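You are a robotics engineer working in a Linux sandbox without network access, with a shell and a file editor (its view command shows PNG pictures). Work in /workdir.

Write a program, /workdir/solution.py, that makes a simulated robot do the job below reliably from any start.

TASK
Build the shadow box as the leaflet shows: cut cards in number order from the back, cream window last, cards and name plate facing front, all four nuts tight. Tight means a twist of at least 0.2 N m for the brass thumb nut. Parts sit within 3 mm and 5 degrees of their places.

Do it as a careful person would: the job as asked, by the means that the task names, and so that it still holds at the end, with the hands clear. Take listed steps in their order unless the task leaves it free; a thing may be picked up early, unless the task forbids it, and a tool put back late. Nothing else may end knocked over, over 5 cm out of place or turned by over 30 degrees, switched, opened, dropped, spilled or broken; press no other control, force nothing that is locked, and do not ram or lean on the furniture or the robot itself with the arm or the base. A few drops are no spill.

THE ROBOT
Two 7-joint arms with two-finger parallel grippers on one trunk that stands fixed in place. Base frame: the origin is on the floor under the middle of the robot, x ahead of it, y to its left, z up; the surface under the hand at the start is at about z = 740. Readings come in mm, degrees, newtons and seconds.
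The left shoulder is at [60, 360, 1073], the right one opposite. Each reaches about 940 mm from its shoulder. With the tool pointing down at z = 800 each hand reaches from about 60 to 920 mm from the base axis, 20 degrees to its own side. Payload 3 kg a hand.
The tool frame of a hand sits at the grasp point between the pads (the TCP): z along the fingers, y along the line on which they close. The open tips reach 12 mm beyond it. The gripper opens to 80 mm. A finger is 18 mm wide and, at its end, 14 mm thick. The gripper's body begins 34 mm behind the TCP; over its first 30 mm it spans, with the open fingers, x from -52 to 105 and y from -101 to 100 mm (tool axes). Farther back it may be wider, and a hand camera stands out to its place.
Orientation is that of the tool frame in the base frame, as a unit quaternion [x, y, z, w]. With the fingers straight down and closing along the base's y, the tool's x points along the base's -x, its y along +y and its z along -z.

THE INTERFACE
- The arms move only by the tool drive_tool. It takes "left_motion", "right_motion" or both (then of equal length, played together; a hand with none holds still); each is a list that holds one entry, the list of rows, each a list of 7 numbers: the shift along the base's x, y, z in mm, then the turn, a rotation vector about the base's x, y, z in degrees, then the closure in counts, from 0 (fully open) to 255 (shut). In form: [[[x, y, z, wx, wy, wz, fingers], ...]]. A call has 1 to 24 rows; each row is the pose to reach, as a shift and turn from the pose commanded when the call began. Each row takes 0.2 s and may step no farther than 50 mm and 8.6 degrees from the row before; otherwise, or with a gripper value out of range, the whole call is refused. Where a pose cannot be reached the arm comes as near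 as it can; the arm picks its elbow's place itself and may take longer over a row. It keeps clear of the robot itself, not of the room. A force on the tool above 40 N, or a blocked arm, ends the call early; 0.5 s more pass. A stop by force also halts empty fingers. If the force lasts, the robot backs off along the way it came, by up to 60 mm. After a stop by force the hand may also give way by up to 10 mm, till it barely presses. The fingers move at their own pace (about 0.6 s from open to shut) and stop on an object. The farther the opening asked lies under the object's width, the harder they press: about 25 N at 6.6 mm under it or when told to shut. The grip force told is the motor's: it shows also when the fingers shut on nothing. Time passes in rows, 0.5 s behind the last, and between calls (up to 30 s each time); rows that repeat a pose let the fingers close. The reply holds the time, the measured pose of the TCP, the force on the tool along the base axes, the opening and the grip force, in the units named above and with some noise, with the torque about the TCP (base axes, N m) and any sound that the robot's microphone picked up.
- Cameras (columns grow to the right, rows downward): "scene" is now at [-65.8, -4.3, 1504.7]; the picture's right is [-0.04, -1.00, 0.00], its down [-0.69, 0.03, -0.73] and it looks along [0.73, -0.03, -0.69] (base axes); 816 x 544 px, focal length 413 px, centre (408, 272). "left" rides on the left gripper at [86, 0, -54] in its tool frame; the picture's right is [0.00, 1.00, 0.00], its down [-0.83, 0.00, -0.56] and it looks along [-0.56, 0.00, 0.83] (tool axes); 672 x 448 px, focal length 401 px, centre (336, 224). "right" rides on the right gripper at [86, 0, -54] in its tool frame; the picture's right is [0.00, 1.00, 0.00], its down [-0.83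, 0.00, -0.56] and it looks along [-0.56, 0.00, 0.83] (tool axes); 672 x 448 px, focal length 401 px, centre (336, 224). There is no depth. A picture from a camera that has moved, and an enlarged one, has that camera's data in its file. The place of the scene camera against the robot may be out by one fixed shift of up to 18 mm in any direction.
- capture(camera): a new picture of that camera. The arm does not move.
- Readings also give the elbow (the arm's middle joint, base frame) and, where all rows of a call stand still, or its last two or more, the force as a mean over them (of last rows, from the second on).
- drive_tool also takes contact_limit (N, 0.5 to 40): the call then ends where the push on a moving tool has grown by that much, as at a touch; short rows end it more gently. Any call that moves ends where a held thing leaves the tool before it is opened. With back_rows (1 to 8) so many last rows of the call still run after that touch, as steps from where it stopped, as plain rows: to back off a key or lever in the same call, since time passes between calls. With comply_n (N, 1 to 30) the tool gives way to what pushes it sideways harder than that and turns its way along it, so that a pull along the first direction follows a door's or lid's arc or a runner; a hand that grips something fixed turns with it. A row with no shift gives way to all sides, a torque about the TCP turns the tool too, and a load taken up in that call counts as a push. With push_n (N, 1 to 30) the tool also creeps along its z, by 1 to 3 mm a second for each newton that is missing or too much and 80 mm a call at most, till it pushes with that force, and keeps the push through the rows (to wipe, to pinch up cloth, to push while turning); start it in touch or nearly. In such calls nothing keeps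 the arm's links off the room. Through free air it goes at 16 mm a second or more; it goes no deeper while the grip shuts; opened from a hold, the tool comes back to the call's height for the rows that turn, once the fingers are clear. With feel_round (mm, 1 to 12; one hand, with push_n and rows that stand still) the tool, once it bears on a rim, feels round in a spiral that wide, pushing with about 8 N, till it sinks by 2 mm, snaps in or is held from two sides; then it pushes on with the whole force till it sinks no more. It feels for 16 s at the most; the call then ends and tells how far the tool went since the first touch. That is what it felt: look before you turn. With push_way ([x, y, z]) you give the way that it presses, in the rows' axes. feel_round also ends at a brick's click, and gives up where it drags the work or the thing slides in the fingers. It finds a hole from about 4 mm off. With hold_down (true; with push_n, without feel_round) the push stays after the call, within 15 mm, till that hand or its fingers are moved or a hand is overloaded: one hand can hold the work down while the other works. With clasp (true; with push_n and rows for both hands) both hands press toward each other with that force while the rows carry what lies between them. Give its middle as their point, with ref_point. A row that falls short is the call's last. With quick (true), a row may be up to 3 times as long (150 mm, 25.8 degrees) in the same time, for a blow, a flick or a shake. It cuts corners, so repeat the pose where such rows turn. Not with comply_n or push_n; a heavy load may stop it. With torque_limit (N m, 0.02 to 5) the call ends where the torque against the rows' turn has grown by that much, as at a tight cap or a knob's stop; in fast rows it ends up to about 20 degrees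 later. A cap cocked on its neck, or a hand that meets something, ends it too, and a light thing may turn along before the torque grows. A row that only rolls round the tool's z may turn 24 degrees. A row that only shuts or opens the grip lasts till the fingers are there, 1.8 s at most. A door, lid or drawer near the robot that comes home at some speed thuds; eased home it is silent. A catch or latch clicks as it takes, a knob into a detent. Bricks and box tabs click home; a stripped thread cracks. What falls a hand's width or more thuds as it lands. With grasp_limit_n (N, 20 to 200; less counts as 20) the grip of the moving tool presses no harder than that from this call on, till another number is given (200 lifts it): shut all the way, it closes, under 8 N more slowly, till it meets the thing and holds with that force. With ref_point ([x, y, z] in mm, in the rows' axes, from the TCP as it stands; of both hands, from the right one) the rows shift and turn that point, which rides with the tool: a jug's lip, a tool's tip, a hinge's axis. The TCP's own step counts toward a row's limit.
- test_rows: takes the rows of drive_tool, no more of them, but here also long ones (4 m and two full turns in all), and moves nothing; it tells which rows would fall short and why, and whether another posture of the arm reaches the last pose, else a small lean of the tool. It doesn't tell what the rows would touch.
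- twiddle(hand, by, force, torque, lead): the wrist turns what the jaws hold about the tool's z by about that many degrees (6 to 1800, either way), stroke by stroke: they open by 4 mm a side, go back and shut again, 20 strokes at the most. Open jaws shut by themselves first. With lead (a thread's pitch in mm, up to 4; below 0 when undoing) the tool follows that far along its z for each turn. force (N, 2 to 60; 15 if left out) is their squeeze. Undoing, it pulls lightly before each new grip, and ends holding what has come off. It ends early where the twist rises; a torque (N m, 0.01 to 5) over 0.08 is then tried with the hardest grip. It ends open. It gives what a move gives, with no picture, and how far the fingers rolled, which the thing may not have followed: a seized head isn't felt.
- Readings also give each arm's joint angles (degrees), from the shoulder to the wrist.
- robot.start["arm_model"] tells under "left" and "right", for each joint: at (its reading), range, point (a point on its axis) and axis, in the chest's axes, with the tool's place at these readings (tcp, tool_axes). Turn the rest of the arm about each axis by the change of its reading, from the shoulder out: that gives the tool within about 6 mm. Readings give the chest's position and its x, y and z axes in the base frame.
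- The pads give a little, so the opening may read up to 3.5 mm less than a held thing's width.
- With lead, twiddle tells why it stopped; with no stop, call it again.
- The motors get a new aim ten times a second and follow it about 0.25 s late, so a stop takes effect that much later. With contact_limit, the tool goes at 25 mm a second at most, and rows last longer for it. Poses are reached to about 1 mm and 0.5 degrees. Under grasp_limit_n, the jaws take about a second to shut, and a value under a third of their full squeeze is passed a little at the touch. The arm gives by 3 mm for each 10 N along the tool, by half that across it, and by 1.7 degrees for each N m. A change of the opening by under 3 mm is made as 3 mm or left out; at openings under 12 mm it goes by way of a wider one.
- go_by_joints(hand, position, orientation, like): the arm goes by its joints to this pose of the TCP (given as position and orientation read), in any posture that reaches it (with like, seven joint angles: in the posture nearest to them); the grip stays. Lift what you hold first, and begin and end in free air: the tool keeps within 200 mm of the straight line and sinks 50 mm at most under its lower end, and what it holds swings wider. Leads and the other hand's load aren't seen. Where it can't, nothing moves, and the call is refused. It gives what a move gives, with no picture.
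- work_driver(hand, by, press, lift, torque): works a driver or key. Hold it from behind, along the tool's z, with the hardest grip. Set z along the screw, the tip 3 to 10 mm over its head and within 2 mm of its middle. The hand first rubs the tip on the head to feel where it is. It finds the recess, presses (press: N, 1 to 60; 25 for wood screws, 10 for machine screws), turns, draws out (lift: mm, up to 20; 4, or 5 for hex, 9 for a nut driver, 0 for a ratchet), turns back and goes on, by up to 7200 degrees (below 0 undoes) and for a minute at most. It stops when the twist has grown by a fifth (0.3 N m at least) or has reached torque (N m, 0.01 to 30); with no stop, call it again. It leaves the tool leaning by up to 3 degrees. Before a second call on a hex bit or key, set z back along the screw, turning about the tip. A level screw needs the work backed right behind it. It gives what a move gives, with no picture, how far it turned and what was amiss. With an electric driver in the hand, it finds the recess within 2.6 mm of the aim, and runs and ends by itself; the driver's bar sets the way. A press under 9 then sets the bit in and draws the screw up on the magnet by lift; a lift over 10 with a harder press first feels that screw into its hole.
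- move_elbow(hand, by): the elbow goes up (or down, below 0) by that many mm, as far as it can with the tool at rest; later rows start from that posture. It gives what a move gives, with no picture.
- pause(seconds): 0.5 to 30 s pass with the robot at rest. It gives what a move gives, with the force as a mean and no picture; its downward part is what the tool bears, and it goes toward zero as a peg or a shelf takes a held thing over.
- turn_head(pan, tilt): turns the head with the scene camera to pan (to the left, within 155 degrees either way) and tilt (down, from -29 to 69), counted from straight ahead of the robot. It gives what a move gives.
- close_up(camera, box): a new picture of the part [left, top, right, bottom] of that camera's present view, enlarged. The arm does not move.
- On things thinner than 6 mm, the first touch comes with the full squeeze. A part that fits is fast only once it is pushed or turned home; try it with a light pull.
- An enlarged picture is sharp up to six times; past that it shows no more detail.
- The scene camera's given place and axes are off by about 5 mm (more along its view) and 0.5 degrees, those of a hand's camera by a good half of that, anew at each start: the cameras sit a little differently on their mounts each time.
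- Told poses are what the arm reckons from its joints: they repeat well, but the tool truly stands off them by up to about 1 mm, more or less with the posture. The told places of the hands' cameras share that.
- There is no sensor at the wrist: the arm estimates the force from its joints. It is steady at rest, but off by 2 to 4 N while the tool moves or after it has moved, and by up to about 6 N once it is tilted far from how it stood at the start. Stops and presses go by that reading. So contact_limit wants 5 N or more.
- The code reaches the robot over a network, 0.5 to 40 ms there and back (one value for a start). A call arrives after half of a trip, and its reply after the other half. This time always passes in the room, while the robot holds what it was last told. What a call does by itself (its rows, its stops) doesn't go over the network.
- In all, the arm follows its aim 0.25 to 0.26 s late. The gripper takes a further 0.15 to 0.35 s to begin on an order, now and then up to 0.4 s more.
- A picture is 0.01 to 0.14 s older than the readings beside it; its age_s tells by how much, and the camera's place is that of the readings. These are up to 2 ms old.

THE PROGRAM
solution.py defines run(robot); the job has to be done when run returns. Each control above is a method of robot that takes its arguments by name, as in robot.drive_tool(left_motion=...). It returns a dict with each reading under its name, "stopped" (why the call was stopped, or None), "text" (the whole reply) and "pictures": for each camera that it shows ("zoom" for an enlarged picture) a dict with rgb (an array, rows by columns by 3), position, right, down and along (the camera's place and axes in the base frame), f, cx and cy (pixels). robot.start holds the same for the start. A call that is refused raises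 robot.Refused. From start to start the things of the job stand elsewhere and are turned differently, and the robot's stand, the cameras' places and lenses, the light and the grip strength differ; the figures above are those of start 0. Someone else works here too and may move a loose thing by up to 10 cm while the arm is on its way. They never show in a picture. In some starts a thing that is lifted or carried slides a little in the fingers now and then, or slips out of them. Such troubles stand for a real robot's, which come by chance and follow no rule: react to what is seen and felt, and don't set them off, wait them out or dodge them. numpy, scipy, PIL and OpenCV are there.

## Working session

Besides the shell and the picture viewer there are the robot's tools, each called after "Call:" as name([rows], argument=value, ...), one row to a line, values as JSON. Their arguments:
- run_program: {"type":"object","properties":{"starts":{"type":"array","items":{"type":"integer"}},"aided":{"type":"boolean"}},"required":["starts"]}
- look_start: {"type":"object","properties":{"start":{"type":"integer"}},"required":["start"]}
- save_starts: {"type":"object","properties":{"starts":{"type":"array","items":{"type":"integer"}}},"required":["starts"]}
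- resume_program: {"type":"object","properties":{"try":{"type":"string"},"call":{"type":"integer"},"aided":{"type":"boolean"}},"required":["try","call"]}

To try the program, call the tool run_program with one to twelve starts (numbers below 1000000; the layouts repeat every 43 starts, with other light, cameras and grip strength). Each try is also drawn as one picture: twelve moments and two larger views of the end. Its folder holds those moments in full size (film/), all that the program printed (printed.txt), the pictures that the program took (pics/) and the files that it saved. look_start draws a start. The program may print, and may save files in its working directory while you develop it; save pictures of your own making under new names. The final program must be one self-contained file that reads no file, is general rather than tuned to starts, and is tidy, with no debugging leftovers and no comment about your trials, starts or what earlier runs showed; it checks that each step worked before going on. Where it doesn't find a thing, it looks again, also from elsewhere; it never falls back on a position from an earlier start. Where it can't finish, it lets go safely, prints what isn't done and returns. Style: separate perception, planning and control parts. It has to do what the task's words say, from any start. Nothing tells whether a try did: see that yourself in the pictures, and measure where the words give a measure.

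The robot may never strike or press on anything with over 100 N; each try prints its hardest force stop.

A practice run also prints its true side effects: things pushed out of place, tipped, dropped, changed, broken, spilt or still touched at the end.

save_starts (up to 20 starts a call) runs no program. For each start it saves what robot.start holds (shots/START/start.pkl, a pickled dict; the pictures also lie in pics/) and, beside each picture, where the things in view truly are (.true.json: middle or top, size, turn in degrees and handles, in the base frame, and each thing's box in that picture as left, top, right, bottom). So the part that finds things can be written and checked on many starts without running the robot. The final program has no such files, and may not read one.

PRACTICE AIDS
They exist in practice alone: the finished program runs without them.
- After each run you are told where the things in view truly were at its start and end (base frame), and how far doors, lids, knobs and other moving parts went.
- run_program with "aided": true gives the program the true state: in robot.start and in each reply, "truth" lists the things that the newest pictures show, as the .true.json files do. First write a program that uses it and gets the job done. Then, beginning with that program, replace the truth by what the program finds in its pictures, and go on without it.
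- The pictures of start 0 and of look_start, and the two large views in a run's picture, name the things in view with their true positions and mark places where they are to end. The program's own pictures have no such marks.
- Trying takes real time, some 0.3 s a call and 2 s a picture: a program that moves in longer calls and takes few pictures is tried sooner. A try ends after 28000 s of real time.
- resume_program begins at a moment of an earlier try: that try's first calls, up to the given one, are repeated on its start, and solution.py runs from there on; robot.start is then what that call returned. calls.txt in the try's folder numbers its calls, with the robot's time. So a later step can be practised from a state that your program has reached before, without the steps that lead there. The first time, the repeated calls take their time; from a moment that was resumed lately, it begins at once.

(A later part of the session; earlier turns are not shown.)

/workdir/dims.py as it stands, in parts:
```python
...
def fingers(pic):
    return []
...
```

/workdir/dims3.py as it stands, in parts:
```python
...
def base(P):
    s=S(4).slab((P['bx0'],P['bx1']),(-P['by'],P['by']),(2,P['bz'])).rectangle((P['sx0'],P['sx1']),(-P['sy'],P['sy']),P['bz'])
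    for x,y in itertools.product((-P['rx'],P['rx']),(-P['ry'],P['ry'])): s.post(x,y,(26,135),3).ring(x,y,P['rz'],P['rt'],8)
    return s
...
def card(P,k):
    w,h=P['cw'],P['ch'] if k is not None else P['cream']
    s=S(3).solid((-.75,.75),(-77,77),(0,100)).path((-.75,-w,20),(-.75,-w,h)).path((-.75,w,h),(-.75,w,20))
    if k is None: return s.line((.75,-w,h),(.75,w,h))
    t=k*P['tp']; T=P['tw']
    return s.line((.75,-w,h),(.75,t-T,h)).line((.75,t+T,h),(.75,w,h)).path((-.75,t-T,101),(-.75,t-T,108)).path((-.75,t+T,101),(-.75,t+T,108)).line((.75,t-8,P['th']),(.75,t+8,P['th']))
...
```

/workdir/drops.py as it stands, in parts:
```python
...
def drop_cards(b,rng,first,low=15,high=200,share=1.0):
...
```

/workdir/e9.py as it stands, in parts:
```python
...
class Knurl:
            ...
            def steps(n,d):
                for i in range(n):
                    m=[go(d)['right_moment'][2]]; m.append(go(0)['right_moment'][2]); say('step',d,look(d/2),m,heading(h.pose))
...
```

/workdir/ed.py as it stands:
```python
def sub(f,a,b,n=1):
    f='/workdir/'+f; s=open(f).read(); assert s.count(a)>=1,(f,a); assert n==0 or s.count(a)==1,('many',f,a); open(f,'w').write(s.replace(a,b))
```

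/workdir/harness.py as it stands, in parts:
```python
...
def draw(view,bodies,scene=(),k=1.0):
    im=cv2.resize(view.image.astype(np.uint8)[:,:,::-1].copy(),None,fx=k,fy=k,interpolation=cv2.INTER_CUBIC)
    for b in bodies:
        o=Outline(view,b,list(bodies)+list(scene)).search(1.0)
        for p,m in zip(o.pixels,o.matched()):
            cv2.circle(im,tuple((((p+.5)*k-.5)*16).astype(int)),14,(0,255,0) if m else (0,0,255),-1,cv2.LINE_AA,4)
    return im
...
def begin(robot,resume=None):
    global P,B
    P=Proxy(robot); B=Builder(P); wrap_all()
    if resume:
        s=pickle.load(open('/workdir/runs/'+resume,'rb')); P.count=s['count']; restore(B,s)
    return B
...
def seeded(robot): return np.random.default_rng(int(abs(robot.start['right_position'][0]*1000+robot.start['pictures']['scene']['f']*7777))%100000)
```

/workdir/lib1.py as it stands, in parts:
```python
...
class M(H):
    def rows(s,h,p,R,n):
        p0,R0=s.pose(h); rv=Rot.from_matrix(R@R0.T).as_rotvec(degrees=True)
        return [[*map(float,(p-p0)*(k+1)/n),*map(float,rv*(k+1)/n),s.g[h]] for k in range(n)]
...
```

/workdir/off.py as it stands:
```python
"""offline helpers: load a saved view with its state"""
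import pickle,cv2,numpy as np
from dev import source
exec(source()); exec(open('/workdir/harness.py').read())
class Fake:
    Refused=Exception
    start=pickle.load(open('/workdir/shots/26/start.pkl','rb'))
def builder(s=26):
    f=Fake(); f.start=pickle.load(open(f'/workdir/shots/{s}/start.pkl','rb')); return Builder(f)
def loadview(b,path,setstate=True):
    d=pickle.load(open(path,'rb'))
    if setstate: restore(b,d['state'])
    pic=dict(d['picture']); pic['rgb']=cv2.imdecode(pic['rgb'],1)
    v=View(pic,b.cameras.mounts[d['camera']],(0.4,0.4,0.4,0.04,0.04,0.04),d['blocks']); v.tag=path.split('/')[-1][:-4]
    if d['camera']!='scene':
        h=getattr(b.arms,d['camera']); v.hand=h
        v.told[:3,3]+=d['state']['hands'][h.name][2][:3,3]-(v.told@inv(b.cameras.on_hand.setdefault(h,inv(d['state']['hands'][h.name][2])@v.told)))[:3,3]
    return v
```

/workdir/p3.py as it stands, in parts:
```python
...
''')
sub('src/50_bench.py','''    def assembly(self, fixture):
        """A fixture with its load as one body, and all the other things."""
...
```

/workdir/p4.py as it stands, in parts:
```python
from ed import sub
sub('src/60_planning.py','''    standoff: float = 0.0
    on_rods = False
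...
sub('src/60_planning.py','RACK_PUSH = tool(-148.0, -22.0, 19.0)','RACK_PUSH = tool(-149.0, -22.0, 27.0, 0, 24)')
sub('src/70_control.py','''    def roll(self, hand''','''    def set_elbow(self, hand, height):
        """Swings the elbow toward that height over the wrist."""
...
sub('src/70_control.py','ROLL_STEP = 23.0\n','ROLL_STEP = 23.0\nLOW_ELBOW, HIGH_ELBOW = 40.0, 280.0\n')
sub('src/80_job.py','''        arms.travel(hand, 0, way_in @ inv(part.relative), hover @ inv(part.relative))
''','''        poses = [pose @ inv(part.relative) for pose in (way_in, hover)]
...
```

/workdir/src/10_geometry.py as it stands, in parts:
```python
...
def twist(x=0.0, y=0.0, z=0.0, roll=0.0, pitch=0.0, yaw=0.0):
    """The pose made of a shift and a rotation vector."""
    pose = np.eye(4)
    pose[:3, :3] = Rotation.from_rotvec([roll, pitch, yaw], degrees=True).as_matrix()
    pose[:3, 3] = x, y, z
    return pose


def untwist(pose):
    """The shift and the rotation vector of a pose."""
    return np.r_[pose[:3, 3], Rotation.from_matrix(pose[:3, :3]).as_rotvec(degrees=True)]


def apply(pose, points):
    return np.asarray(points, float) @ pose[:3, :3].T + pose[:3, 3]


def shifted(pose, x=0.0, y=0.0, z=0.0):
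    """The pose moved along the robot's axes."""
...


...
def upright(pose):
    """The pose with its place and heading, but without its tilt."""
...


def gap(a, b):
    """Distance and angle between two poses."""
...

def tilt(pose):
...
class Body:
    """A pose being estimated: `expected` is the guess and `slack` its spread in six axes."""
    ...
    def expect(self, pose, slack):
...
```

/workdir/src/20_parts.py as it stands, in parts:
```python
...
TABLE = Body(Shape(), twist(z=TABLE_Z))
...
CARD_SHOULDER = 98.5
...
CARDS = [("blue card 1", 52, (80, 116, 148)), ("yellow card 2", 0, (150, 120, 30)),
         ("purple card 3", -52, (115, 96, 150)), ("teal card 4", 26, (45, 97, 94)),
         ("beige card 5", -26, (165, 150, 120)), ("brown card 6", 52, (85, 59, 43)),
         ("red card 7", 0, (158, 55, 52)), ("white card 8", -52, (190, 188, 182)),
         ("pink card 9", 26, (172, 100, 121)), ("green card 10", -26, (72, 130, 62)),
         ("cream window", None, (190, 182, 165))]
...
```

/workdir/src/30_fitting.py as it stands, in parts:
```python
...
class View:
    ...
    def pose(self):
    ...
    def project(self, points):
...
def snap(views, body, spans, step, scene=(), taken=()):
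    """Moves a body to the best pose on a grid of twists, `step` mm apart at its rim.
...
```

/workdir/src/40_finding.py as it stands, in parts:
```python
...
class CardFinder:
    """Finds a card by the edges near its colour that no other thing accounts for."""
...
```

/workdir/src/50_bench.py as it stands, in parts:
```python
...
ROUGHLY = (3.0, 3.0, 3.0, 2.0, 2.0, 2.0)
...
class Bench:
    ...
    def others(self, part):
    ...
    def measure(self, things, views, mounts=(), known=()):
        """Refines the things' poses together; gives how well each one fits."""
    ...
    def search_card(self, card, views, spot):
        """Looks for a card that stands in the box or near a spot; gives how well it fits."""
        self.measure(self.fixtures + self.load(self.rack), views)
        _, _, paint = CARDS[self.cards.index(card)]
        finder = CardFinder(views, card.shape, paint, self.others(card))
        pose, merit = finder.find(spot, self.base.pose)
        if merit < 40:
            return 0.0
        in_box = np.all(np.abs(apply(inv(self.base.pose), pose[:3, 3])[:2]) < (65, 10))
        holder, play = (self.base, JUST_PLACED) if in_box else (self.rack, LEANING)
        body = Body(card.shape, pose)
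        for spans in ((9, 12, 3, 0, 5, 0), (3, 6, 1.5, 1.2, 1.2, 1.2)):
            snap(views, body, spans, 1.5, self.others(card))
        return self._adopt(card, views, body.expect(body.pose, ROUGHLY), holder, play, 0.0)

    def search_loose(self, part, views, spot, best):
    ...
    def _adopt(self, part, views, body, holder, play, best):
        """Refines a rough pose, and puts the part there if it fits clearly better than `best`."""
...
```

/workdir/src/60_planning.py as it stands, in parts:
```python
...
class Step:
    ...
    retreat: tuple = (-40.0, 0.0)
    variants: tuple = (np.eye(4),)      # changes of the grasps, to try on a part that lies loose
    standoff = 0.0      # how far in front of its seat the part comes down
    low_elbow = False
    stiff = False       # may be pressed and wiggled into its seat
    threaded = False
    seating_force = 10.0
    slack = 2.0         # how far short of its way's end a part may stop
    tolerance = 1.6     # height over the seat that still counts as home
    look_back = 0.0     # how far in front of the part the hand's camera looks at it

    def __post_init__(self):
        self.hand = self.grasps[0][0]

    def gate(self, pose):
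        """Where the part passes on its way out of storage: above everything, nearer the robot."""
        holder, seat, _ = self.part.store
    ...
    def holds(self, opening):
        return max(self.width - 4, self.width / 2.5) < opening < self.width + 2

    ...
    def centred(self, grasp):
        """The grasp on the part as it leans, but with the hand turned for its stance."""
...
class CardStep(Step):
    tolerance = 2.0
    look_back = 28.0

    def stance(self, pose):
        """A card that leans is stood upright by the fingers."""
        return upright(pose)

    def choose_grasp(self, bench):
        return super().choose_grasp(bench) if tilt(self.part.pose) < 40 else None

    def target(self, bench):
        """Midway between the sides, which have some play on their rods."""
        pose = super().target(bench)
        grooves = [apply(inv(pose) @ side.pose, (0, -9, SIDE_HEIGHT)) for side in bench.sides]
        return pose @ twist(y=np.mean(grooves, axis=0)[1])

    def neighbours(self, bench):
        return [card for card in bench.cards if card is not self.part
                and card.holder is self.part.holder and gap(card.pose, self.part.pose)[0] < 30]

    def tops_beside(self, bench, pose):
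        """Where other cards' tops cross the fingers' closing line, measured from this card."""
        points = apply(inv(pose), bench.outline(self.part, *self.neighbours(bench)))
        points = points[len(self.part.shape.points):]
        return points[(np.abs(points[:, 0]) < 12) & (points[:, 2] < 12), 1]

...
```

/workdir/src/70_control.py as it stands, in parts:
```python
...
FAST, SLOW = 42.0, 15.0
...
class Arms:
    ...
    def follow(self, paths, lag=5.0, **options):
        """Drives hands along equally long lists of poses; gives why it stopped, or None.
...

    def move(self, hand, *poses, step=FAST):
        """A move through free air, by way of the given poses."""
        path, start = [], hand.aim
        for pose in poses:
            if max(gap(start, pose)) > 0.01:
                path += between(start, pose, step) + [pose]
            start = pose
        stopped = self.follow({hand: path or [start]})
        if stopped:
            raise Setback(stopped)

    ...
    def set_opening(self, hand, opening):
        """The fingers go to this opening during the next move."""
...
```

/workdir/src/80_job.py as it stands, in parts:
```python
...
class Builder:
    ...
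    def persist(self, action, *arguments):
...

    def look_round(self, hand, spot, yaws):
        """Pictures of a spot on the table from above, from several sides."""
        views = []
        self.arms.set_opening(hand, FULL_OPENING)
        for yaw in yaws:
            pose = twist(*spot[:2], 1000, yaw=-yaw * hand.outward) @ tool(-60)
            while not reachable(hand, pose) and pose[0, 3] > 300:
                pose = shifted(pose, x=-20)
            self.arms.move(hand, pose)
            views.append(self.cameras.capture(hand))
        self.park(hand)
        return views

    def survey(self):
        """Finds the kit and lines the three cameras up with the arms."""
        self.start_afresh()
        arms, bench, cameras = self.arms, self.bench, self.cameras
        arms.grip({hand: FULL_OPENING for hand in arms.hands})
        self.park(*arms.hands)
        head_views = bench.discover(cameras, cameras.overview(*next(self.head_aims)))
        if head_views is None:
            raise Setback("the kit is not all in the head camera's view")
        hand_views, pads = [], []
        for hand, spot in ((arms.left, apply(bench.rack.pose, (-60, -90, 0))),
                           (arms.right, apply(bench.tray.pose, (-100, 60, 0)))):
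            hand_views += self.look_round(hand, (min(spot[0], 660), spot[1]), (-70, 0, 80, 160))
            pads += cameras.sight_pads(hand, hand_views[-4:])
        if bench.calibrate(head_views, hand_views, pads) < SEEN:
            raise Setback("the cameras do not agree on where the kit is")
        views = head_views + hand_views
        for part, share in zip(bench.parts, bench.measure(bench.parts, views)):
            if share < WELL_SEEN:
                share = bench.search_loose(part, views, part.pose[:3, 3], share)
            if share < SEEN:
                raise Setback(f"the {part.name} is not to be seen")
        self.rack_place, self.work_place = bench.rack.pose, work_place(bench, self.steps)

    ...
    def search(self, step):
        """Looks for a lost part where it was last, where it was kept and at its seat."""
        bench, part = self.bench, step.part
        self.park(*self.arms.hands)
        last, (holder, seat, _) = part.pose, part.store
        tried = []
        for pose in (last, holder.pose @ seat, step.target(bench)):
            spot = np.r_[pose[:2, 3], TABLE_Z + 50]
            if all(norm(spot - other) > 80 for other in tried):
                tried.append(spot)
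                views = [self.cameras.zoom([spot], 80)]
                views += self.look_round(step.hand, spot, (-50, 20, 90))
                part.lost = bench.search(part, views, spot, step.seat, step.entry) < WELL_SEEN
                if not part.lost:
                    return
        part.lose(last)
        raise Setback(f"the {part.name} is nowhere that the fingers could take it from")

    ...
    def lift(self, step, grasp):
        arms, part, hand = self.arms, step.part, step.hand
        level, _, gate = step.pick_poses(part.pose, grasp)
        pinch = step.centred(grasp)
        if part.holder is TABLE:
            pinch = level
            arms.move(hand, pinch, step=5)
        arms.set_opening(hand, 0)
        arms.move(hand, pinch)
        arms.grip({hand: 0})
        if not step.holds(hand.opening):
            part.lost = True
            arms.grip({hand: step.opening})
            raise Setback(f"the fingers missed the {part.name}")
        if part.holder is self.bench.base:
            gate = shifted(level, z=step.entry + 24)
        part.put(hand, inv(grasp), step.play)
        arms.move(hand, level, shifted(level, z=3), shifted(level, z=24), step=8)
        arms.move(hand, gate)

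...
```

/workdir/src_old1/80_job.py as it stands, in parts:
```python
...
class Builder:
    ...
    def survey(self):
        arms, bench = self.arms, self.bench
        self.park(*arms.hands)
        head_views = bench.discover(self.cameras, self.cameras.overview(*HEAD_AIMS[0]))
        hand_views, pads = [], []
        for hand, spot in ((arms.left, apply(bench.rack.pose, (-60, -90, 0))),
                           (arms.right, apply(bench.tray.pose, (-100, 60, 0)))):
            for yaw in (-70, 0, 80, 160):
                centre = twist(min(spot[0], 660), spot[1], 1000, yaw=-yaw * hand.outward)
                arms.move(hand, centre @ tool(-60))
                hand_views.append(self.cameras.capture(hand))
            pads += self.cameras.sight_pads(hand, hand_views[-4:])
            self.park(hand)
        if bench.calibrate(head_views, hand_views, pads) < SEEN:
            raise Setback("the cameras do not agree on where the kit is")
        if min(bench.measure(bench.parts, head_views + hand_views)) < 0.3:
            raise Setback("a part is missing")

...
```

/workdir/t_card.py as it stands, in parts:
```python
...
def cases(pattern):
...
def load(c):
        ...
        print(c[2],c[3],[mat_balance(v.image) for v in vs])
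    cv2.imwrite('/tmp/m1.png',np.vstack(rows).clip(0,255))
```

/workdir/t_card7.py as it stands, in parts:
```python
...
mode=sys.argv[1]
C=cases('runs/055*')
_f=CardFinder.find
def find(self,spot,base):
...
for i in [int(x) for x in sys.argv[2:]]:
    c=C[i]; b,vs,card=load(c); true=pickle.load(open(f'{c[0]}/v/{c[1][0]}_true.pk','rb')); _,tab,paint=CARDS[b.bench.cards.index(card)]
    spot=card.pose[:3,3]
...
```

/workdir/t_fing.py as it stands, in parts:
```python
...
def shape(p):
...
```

```bash
cd /workdir; cat > ed1.py <<'EOF'
from ed import sub
sub('src/50_bench.py','''        body = Body(card.shape, pose)
        for spans in ((9, 12, 3, 0, 5, 0), (3, 6, 1.5, 1.2, 1.2, 1.2)):
            snap(views, body, spans, 1.5, self.others(card))
        return self._adopt(card, views, body.expect(body.pose, ROUGHLY), holder, play, 0.0)
''','''        best, top = 0.0, twist(z=CARD_SHOULDER)
        for y, lean in itertools.product((0, -4, 4, -8, 8), (0, -2.5, 2.5, -5, 5)):
            body = Body(card.shape, pose @ top @ twist(y=y, pitch=lean) @ inv(top), ROUGHLY)
            best = self._adopt(card, views, body, holder, play, best)
        return best
''')
EOF
python3 ed1.py
export OMP_NUM_THREADS=1; time (python3 t_card7.py real $(seq 0 16) > /tmp/a.txt 2>&1 & python3 t_card7.py real $(seq 17 33) > /tmp/b.txt 2>&1; wait); cat /tmp/a.txt /tmp/b.txt; (python3 t_card7.py absent 5 6 13 15  > /tmp/a.txt 2>&1 & python3 t_card7.py absent 24 25 27 30 > /tmp/b.txt 2>&1; wait); cat /tmp/a.txt /tmp/b.txt
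```

```text
0 blue card 1 tilt 3 fit [0.5 0.1] top 0.4 share 0.97 merit 112 rack
1 yellow card 2 tilt 17 fit [3.5 0.3] top 3.8 share 0.84 merit 83 rack
2 purple card 3 tilt 17 fit [0.6 0.5] top 1.5 share 0.9 merit 99 rack
3 teal card 4 tilt 13 fit [0.4 0.3] top 0.5 share 0.92 merit 88 rack
4 beige card 5 tilt 17 fit [1.6 0.5] top 0.8 share 0.78 merit 112 rack
5 brown card 6 tilt 29 fit [9.6 1.6] top 9.7 share 0.78 merit 90 rack
6 brown card 6 tilt 47 fit [0.4 0.2] top 0.9 share 0.93 merit 111 rack
7 red card 7 tilt 7 fit [149.5   5.3] top 149.9 share 0.0 merit 142 
8 red card 7 tilt 31 fit [45.5 48.9] top 44.8 share 0.91 merit 177 rack
9 yellow card 2 tilt 17 fit [4.9 0.2] top 4.8 share 0.85 merit 79 rack
10 purple card 3 tilt 16 fit [1.9 1. ] top 1.0 share 0.89 merit 98 rack
11 teal card 4 tilt 14 fit [0.6 0.1] top 0.6 share 0.96 merit 105 rack
12 beige card 5 tilt 17 fit [0.7 0. ] top 0.7 share 0.92 merit 114 rack
13 brown card 6 tilt 2 fit [0.2 0. ] top 0.3 share 0.94 merit 95 rack
14 red card 7 tilt 31 fit [1.3 0.7] top 0.8 share 0.89 merit 146 rack
15 red card 7 tilt 73 fit [87.7 43.7] top 95.4 share 0.0 merit 84 
16 white card 8 tilt 0 fit [0.5 0.1] top 0.4 share 0.99 merit 113 rack
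17 green card 10 tilt 90 fit [144.3  90.1] top 276.4 share 0.0 merit 40 
18 cream window tilt 0 fit [2.5 0.1] top 2.5 share 0.91 merit 158 rack
19 cream window tilt 90 fit [ 5.2 87.6] top 152.6 share 0.0 merit 61 
20 yellow card 2 tilt 17 fit [0.5 0.1] top 0.4 share 0.95 merit 83 rack
21 purple card 3 tilt 6 fit [7.8 7.7] top 8.9 share 0.96 merit 72 rack
22 teal card 4 tilt 16 fit [3.9 0.2] top 3.9 share 0.86 merit 84 rack
23 beige card 5 tilt 17 fit [0.2 0.1] top 0.2 share 0.96 merit 116 rack
24 brown card 6 tilt 16 fit [0.9 0.8] top 0.8 share 0.82 merit 79 rack
25 red card 7 tilt 29 fit [0.5 0.1] top 0.4 share 0.89 merit 119 rack
26 red card 7 tilt 38 fit [0.7 0.4] top 0.3 share 0.94 merit 123 rack
27 red card 7 tilt 73 fit [78.6 36.2] top 86.8 share 0.0 merit 110 
28 yellow card 2 tilt 17 fit [5.2 0. ] top 5.2 share 0.82 merit 76 rack
29 teal card 4 tilt 17 fit [3.8 0.2] top 3.8 share 0.84 merit 93 rack
30 brown card 6 tilt 16 fit [0.3 0.1] top 0.4 share 0.83 merit 94 rack
31 white card 8 tilt 27 fit [0.7 0. ] top 0.7 share 0.93 merit 176 rack
32 white card 8 tilt 42 fit [0.2 0. ] top 0.2 share 0.97 merit 164 rack
33 pink card 9 tilt 37 fit [0.4 0. ] top 0.5 share 0.94 merit 126 rack
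5 beige card 5 tilt 29 fit [1071.4   29.6] top 1098.7 share 0.0 merit 66 
6 beige card 5 tilt 47 fit [1057.5   46.9] top 1086.8 share 0.0 merit 63 
13 beige card 5 tilt 2 fit [1052.3    2.3] top 1055.2 share 0.0 merit 46 
15 brown card 6 tilt 73 fit [906.3  74.1] top 898.2 share 0.0 merit 47 
24 beige card 5 tilt 16 fit [1092.3   16.6] top 1070.5 share 0.0 merit 60 
25 beige card 5 tilt 29 fit [75.  11.1] top 64.9 share 0.65 merit 41 rack
27 beige card 5 tilt 73 fit [137.4  31.3] top 135.0 share 0.66 merit 78 rack
30 beige card 5 tilt 16 fit [1060.3   16.1] top 1037.1 share 0.0 merit 59 
real	2m30.443s
user	4m21.677s
sys	0m25.800s
```

```bash
cd /workdir; cat > t_v.py <<'EOF'
from t_card import *
C=cases('runs/055*'); rows=[]
for i in [int(x) for x in sys.argv[1:]]:
    c=C[i]; b,vs,card=load(c); true=pickle.load(open(f'{c[0]}/v/{c[1][0]}_true.pk','rb')); _,tab,paint=CARDS[b.bench.cards.index(card)]
    B_=b.bench; B_.measure(B_.fixtures+B_.load(B_.rack),vs)
    f=CardFinder(vs,card.shape,paint,B_.others(card)); pose,m=f.find(card.pose[:3,3],B_.base.pose)
    def merit(p,s): p=p@twist(*f.PIVOT); return f.merit(p[None,:3,3],Rotation.from_matrix(p[None,:3,:3]),s)[0].round()
    print(i,untwist(inv(true)@pose),[(merit(pose,s),merit(true,s)) for s in (4,2,1,0.4)])
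    ims=[]
    for v in vs:
        im=draw(v,[Body(card.shape,pose)],b.bench.others(card)); 
        p=v.project(apply(true,(0,0,60))); h,w=im.shape[:2]; s=1.2 if 'scene' in v.tag else 0.9
        W,H=int(460*s),int(340*s); x=int(np.clip(p[0]-W/2,0,w-W)); y=int(np.clip(p[1]-H/2,0,h-H))
        ims.append(cv2.resize(im[y:y+H,x:x+W],(460,340)))
    rows.append(np.hstack(ims))
cv2.imwrite('/tmp/m1.png',np.vstack(rows))
EOF
python3 t_v.py 28 7 5
```

```text
28 [ 2.05  1.33 -5.97  1.02 -0.86 -0.13] [(np.float64(110.0), np.float64(117.0)), (np.float64(93.0), np.float64(86.0)), (np.float64(76.0), np.float64(63.0)), (np.float64(57.0), np.float64(41.0))]
7 [ 7.66  6.83  6.3   8.13 -9.19 -0.2 ] [(np.float64(186.0), np.float64(92.0)), (np.float64(162.0), np.float64(59.0)), (np.float64(142.0), np.float64(39.0)), (np.float64(106.0), np.float64(23.0))]
5 [ 0.6   0.17 -9.08  0.4  -0.83  0.06] [(np.float64(117.0), np.float64(142.0)), (np.float64(102.0), np.float64(112.0)), (np.float64(90.0), np.float64(80.0)), (np.float64(84.0), np.float64(66.0))]
```

View /tmp/m1.png

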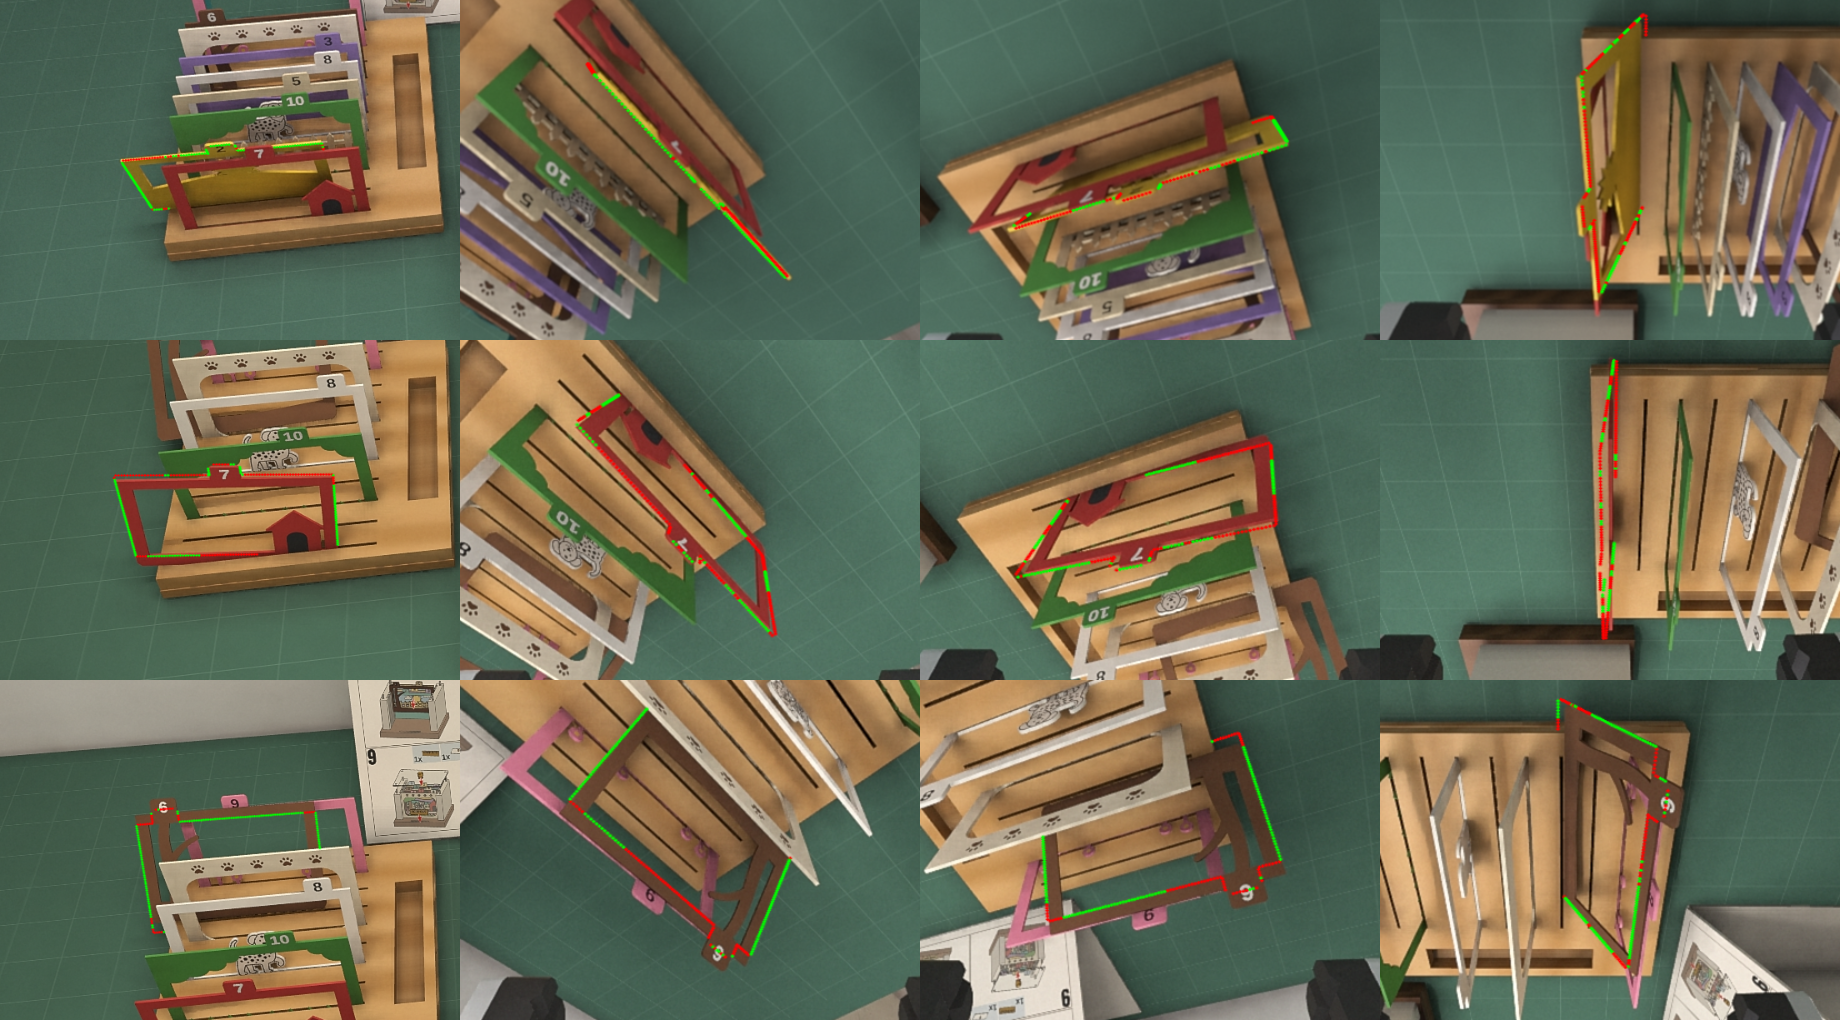

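```bash
cd /workdir; cat > ed1.py <<'EOF'
from ed import sub
sub('src/50_bench.py','''        best, top = 0.0, twist(z=CARD_SHOULDER)
        for y, lean in itertools.product((0, -4, 4, -8, 8), (0, -2.5, 2.5, -5, 5)):
            body = Body(card.shape, pose @ top @ twist(y=y, pitch=lean) @ inv(top), ROUGHLY)
            best = self._adopt(card, views, body, holder, play, best)
        return best
''','''        best = 0.0
        for height in (0, 4.5, 9, -4.5):
            body = Body(card.shape, pose @ twist(z=height))
            snap(views, body, (7.5, 4.5, 0, 1.2, 4.5, 0), 1.5, self.others(card))
            best = self._adopt(card, views, body.expect(body.pose, ROUGHLY), holder, play, best)
        return best
''')
EOF
python3 ed1.py
export OMP_NUM_THREADS=1; time (python3 t_card7.py real $(seq 0 16) > /tmp/a.txt 2>&1 & python3 t_card7.py real $(seq 17 33) > /tmp/b.txt 2>&1; wait); cat /tmp/a.txt /tmp/b.txt; (python3 t_card7.py absent 5 6 13 15  > /tmp/a.txt 2>&1 & python3 t_card7.py absent 24 25 27 30 > /tmp/b.txt 2>&1; wait); cat /tmp/a.txt /tmp/b.txt
```

```text
0 blue card 1 tilt 3 fit [0.5 0.1] top 0.4 share 0.97 merit 112 rack
1 yellow card 2 tilt 17 fit [3.5 0.3] top 3.8 share 0.84 merit 83 rack
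2 purple card 3 tilt 17 fit [0.6 0.5] top 1.5 share 0.9 merit 99 rack
3 teal card 4 tilt 13 fit [0.4 0.3] top 0.5 share 0.92 merit 88 rack
4 beige card 5 tilt 17 fit [1.  0.1] top 0.9 share 0.93 merit 112 rack
5 brown card 6 tilt 29 fit [0.5 0.1] top 0.6 share 0.92 merit 90 rack
6 brown card 6 tilt 47 fit [1.3 1.6] top 0.6 share 0.82 merit 111 rack
7 red card 7 tilt 7 fit [9.2 8.9] top 8.3 share 0.96 merit 142 rack
8 red card 7 tilt 31 fit [45.5 48.9] top 44.8 share 0.91 merit 177 rack
9 yellow card 2 tilt 17 fit [1.  0.2] top 0.8 share 0.92 merit 79 rack
10 purple card 3 tilt 16 fit [1.6 0.2] top 1.6 share 0.89 merit 98 rack
11 teal card 4 tilt 14 fit [3.5 0.6] top 3.4 share 0.93 merit 105 rack
12 beige card 5 tilt 17 fit [0.7 0. ] top 0.7 share 0.92 merit 114 rack
13 brown card 6 tilt 2 fit [4.5 0.2] top 4.4 share 0.9 merit 95 rack
14 red card 7 tilt 31 fit [1.3 0.7] top 0.8 share 0.88 merit 146 rack
15 red card 7 tilt 73 fit [87.7 43.7] top 95.4 share 0.0 merit 84 
16 white card 8 tilt 0 fit [0.5 0.1] top 0.4 share 0.99 merit 113 rack
17 green card 10 tilt 90 fit [144.3  90.1] top 276.4 share 0.0 merit 40 
18 cream window tilt 0 fit [0. 0.] top 0.0 share 0.99 merit 158 rack
19 cream window tilt 90 fit [ 5.2 87.6] top 152.6 share 0.0 merit 61 
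20 yellow card 2 tilt 17 fit [0.5 0.1] top 0.4 share 0.95 merit 83 rack
21 purple card 3 tilt 6 fit [7.8 7.7] top 8.9 share 0.96 merit 72 rack
22 teal card 4 tilt 16 fit [0.3 0.1] top 0.3 share 0.95 merit 84 rack
23 beige card 5 tilt 17 fit [0.2 0. ] top 0.2 share 0.96 merit 116 rack
24 brown card 6 tilt 16 fit [2.1 0.4] top 2.1 share 0.94 merit 79 rack
25 red card 7 tilt 29 fit [0.5 0.1] top 0.4 share 0.89 merit 119 rack
26 red card 7 tilt 38 fit [0.7 0.4] top 0.3 share 0.94 merit 123 rack
27 red card 7 tilt 73 fit [78.6 36.2] top 86.8 share 0.0 merit 110 
28 yellow card 2 tilt 17 fit [0.5 0.1] top 0.5 share 0.91 merit 76 rack
29 teal card 4 tilt 17 fit [0.5 0.1] top 0.6 share 0.86 merit 93 rack
30 brown card 6 tilt 16 fit [1.4 1.2] top 0.5 share 0.78 merit 94 rack
31 white card 8 tilt 27 fit [0.7 0. ] top 0.7 share 0.93 merit 176 rack
32 white card 8 tilt 42 fit [0.2 0. ] top 0.2 share 0.97 merit 164 rack
33 pink card 9 tilt 37 fit [0.4 0. ] top 0.5 share 0.94 merit 126 rack
5 beige card 5 tilt 29 fit [1071.4   29.6] top 1098.7 share 0.0 merit 66 
6 beige card 5 tilt 47 fit [1057.5   46.9] top 1086.8 share 0.0 merit 63 
13 beige card 5 tilt 2 fit [1052.3    2.3] top 1055.2 share 0.0 merit 46 
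15 brown card 6 tilt 73 fit [906.3  74.1] top 898.2 share 0.0 merit 47 
24 beige card 5 tilt 16 fit [1092.3   16.6] top 1070.5 share 0.0 merit 60 
25 beige card 5 tilt 29 fit [70.7  9.7] top 63.3 share 0.7 merit 41 rack
27 beige card 5 tilt 73 fit [137.4  31.3] top 135.0 share 0.66 merit 78 rack
30 beige card 5 tilt 16 fit [1060.3   16.1] top 1037.1 share 0.0 merit 59 
real	2m34.304s
user	4m30.206s
sys	0m29.563s
```

```bash
cd /workdir; python3 -c "
import pickle
s=pickle.load(open('shots/26/start.pkl','rb')); print(s['arm_model']['left']['range'], s['arm_model']['right']['range'])"; grep -h POSTURE runs/053_start130/printed.txt | head -8; sed -n 14,34p runs/053_start130/calls.txt | cut -c1-150; grep -n "MARK lost" runs/055*/printed.txt
```

```text
[[-164.0, 164.0], [-99.0, 99.0], [-164.0, 164.0], [6.0, 174.0], [-164.0, 164.0], [-33.0, 179.0], [-209.0, 119.0]] [[-164.0, 164.0], [-99.0, 99.0], [-164.0, 164.0], [6.0, 174.0], [-164.0, 164.0], [-33.0, 179.0], [-209.0, 119.0]]
[11 t=17] POSTURE drive_tool left [18.5, 22.3, 19.4, 100.3, -8.7, 58.9, 111.1] [232.9, 273.1, 1336.1] [587.5, -18.6, 999.9]
[322 t=483] POSTURE drive_tool right [12.7, 20.9, -4.6, 135.0, 105.6, -2.2, -97.3] [246.1, -325.1, 1339.0] [551.6, -387.3, 829.2]
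[325 t=484] POSTURE drive_tool right [17.6, 25.4, -10.3, 131.6, 116.1, 0.7, -106.9] [264.1, -311.1, 1324.0] [553.4, -387.4, 805.3]
[326 t=486] POSTURE drive_tool right [21.2, 29.3, -14.6, 129.7, 122.3, 3.5, -111.9] [277.2, -298.0, 1308.9] [553.4, -387.7, 783.7]
[327 t=488] POSTURE drive_tool right [21.3, 29.4, -14.6, 129.6, 122.6, 3.3, -111.8] [277.2, -298.0, 1308.9] [553.2, -387.7, 783.6]
[328 t=488] POSTURE drive_tool right [21.3, 29.4, -14.6, 129.6, 122.6, 3.3, -111.7] [277.2, -298.0, 1308.9] [553.2, -387.7, 783.6]
[329 t=489] POSTURE drive_tool right [21.3, 29.4, -14.6, 129.6, 122.6, 3.3, -111.7] [277.2, -298.0, 1308.9] [553.2, -387.7, 783.6]
[330 t=491] POSTURE drive_tool right [17.9, 25.1, -10.6, 131.9, 115.3, 0.5, -105.7] [262.1, -311.0, 1325.2] [553.1, -387.9, 807.2]
14 20.4 s capture
15 23.6 s drive_tool
16 23.6 s capture
17 26.7 s drive_tool
18 26.7 s capture
19 32.1 s drive_tool
20 33.8 s go_by_joints
21 37.4 s drive_tool
22 37.4 s capture
23 40.3 s drive_tool
24 40.4 s capture
25 43.5 s drive_tool
26 43.5 s capture
27 46.6 s drive_tool
28 46.7 s capture
29 52.0 s drive_tool
30 80.2 s close_up
31 84.5 s drive_tool
32 84.5 s capture
33 84.6 s capture
34 86.6 s drive_tool
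runs/055_start16/printed.txt:115:[105 t=163] MARK lost2_105
runs/055_start16/printed.txt:159:[153 t=226] MARK lost3_153
runs/055_start16/printed.txt:202:[202 t=292] MARK lost4_202
runs/055_start16/printed.txt:245:[254 t=366] MARK lost5_254
runs/055_start16/printed.txt:288:[303 t=430] MARK lost6_303
runs/055_start16/printed.txt:330:[353 t=498] MARK lost7_353
runs/055_start16/printed.txt:347:[379 t=537] MARK lost7_379
runs/055_start16/printed.txt:370:[413 t=574] MARK lost8_413
runs/055_start16/printed.txt:387:[441 t=613] MARK lost8_441
runs/055_start27/printed.txt:143:[129 t=205] MARK lost3_129
runs/055_start27/printed.txt:186:[179 t=271] MARK lost4_179
runs/055_start27/printed.txt:241:[240 t=351] MARK lost5_240
runs/055_start27/printed.txt:284:[290 t=419] MARK lost6_290
runs/055_start27/printed.txt:327:[340 t=487] MARK lost7_340
runs/055_start27/printed.txt:368:[389 t=550] MARK lost8_389
runs/055_start27/printed.txt:396:[424 t=599] MARK lost8_424
runs/055_start27/printed.txt:417:[454 t=633] MARK lost9_454
runs/055_start27/printed.txt:479:[524 t=726] MARK lost11_524
runs/055_start27/printed.txt:504:[561 t=764] MARK lost12_561
runs/055_start27/printed.txt:532:[597 t=812] MARK lost12_597
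runs/055_start3/printed.txt:137:[127 t=194] MARK lost3_127
runs/055_start3/printed.txt:180:[176 t=262] MARK lost4_176
runs/055_start3/printed.txt:209:[223 t=326] MARK lost5_223
runs/055_start3/printed.txt:252:[273 t=395] MARK lost6_273
runs/055_start3/printed.txt:294:[322 t=462] MARK lost7_322
runs/055_start3/printed.txt:358:[398 t=574] MARK lost8_398
runs/055_start3/printed.txt:375:[423 t=612] MARK lost8_423
runs/055_start3/printed.txt:393:[449 t=651] MARK lost8_449
runs/055_start35/printed.txt:138:[126 t=189] MARK lost3_126
runs/055_start35/printed.txt:204:[196 t=281] MARK lost5_196
runs/055_start35/printed.txt:270:[266 t=375] MARK lost7_266
runs/055_start35/printed.txt:333:[337 t=472] MARK lost9_337
runs/055_start35/printed.txt:358:[364 t=507] MARK lost9_364
runs/055_start35/printed.txt:379:[396 t=549] MARK lost10_396
```

```bash
cd /workdir; cat > ed1.py <<'EOF'
from ed import sub
sub('src/50_bench.py','if merit < 40:','if merit < 55:')
f='src/60_planning.py'
sub(f,'''    tolerance = 1.6     # height''','''    excess = 2.0        # how much wider than the part the fingers may stop
    tolerance = 1.6     # height''')
sub(f,'< opening < self.width + 2','< opening < self.width + self.excess')
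sub(f,'''    tolerance = 2.0
    look_back = 28.0

    def stance(self, pose):
        """A card that leans is stood upright by the fingers."""
        return upright(pose)

    def choose_grasp(self, bench):
        return super().choose_grasp(bench) if tilt(self.part.pose) < 40 else None
''','''    slack = 25.0
    excess = 5.0
    tolerance = 2.0
    look_back = 28.0

    def stance(self, pose):
        """The fingers do not follow a card's lean; they stand it up as they lift it."""
        return pose @ twist(pitch=math.degrees(math.atan2(pose[2, 0], pose[2, 2])))

    def choose_grasp(self, bench):
        """Takes less of the tab where that keeps the fingertips over the other cards."""
        choice = super().choose_grasp(bench)
        if choice is None or tilt(self.part.pose) > 45:
            return None
        hand, grasp = choice
        clear = [higher for higher in (grasp, shifted(grasp, z=3.5))
                 if not len(self.tops_beside(bench, self.centred(higher)))]
        return hand, (clear or [grasp])[0]
''')
sub(f,'''        return [card for card in bench.cards if card is not self.part
                and card.holder is self.part.holder and gap(card.pose, self.part.pose)[0] < 30]
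''','''        return [card for card in bench.load(self.part.holder)
                if card is not self.part and card in bench.cards
                and abs(apply(inv(self.part.pose) @ card.pose, (0, 0, CARD_SHOULDER))[0]) < 35]
''')
sub(f,'(points[:, 2] < 12), 1]','(points[:, 2] < 13), 1]')
f='src/80_job.py'
sub(f,'''        pinch = step.centred(grasp)
        if part.holder is TABLE:
            pinch = level
            arms.move(hand, pinch, step=5)
        arms.set_opening(hand, 0)
        arms.move(hand, pinch)
''','''        arms.set_opening(hand, 0)
        arms.move(hand, step.centred(grasp))
''')
sub(f,'arms.move(hand, level, shifted(level, z=3), shifted(level, z=24), step=8)','arms.move(hand, shifted(level, z=5), shifted(level, z=24), step=6)')
sub(f,'def look_round(self, hand, spot, yaws):','def look_round(self, hand, spot):')
sub(f,'for yaw in yaws:','for yaw in (-70, 0, 80, 160):')
sub(f,'''            self.arms.move(hand, pose)
            views.append''','''            self.arms.move(hand, pose, lag=60.0)
            views.append''')
sub(f,'(min(spot[0], 660), spot[1]), (-70, 0, 80, 160))','(min(spot[0], 660), spot[1]))')
sub(f,'self.look_round(step.hand, spot, (-50, 20, 90))','self.look_round(step.hand, spot)')
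f='src/70_control.py'
sub(f,'def move(self, hand, *poses, step=FAST):','def move(self, hand, *poses, step=FAST, **options):')
sub(f,'self.follow({hand: path or [start]})','self.follow({hand: path or [start]}, **options)')
EOF
python3 ed1.py; cat drops.py > e12.py; cat >> e12.py <<'EOF'
def run(robot):
    b=begin(robot)
    try:
        b.persist(b.survey); b.persist(b.bring_base)
        for s in b.steps[:2]: b.persist(b.install,s)
        drop_cards(b,seeded(robot),2,15,190,0.8)
    except Exception: traceback.print_exc(file=sys.stdout)
EOF
python3 build.py; python3 lint.py | head -1; python3 build.py e12.py
```

```text
undefined: set()
```

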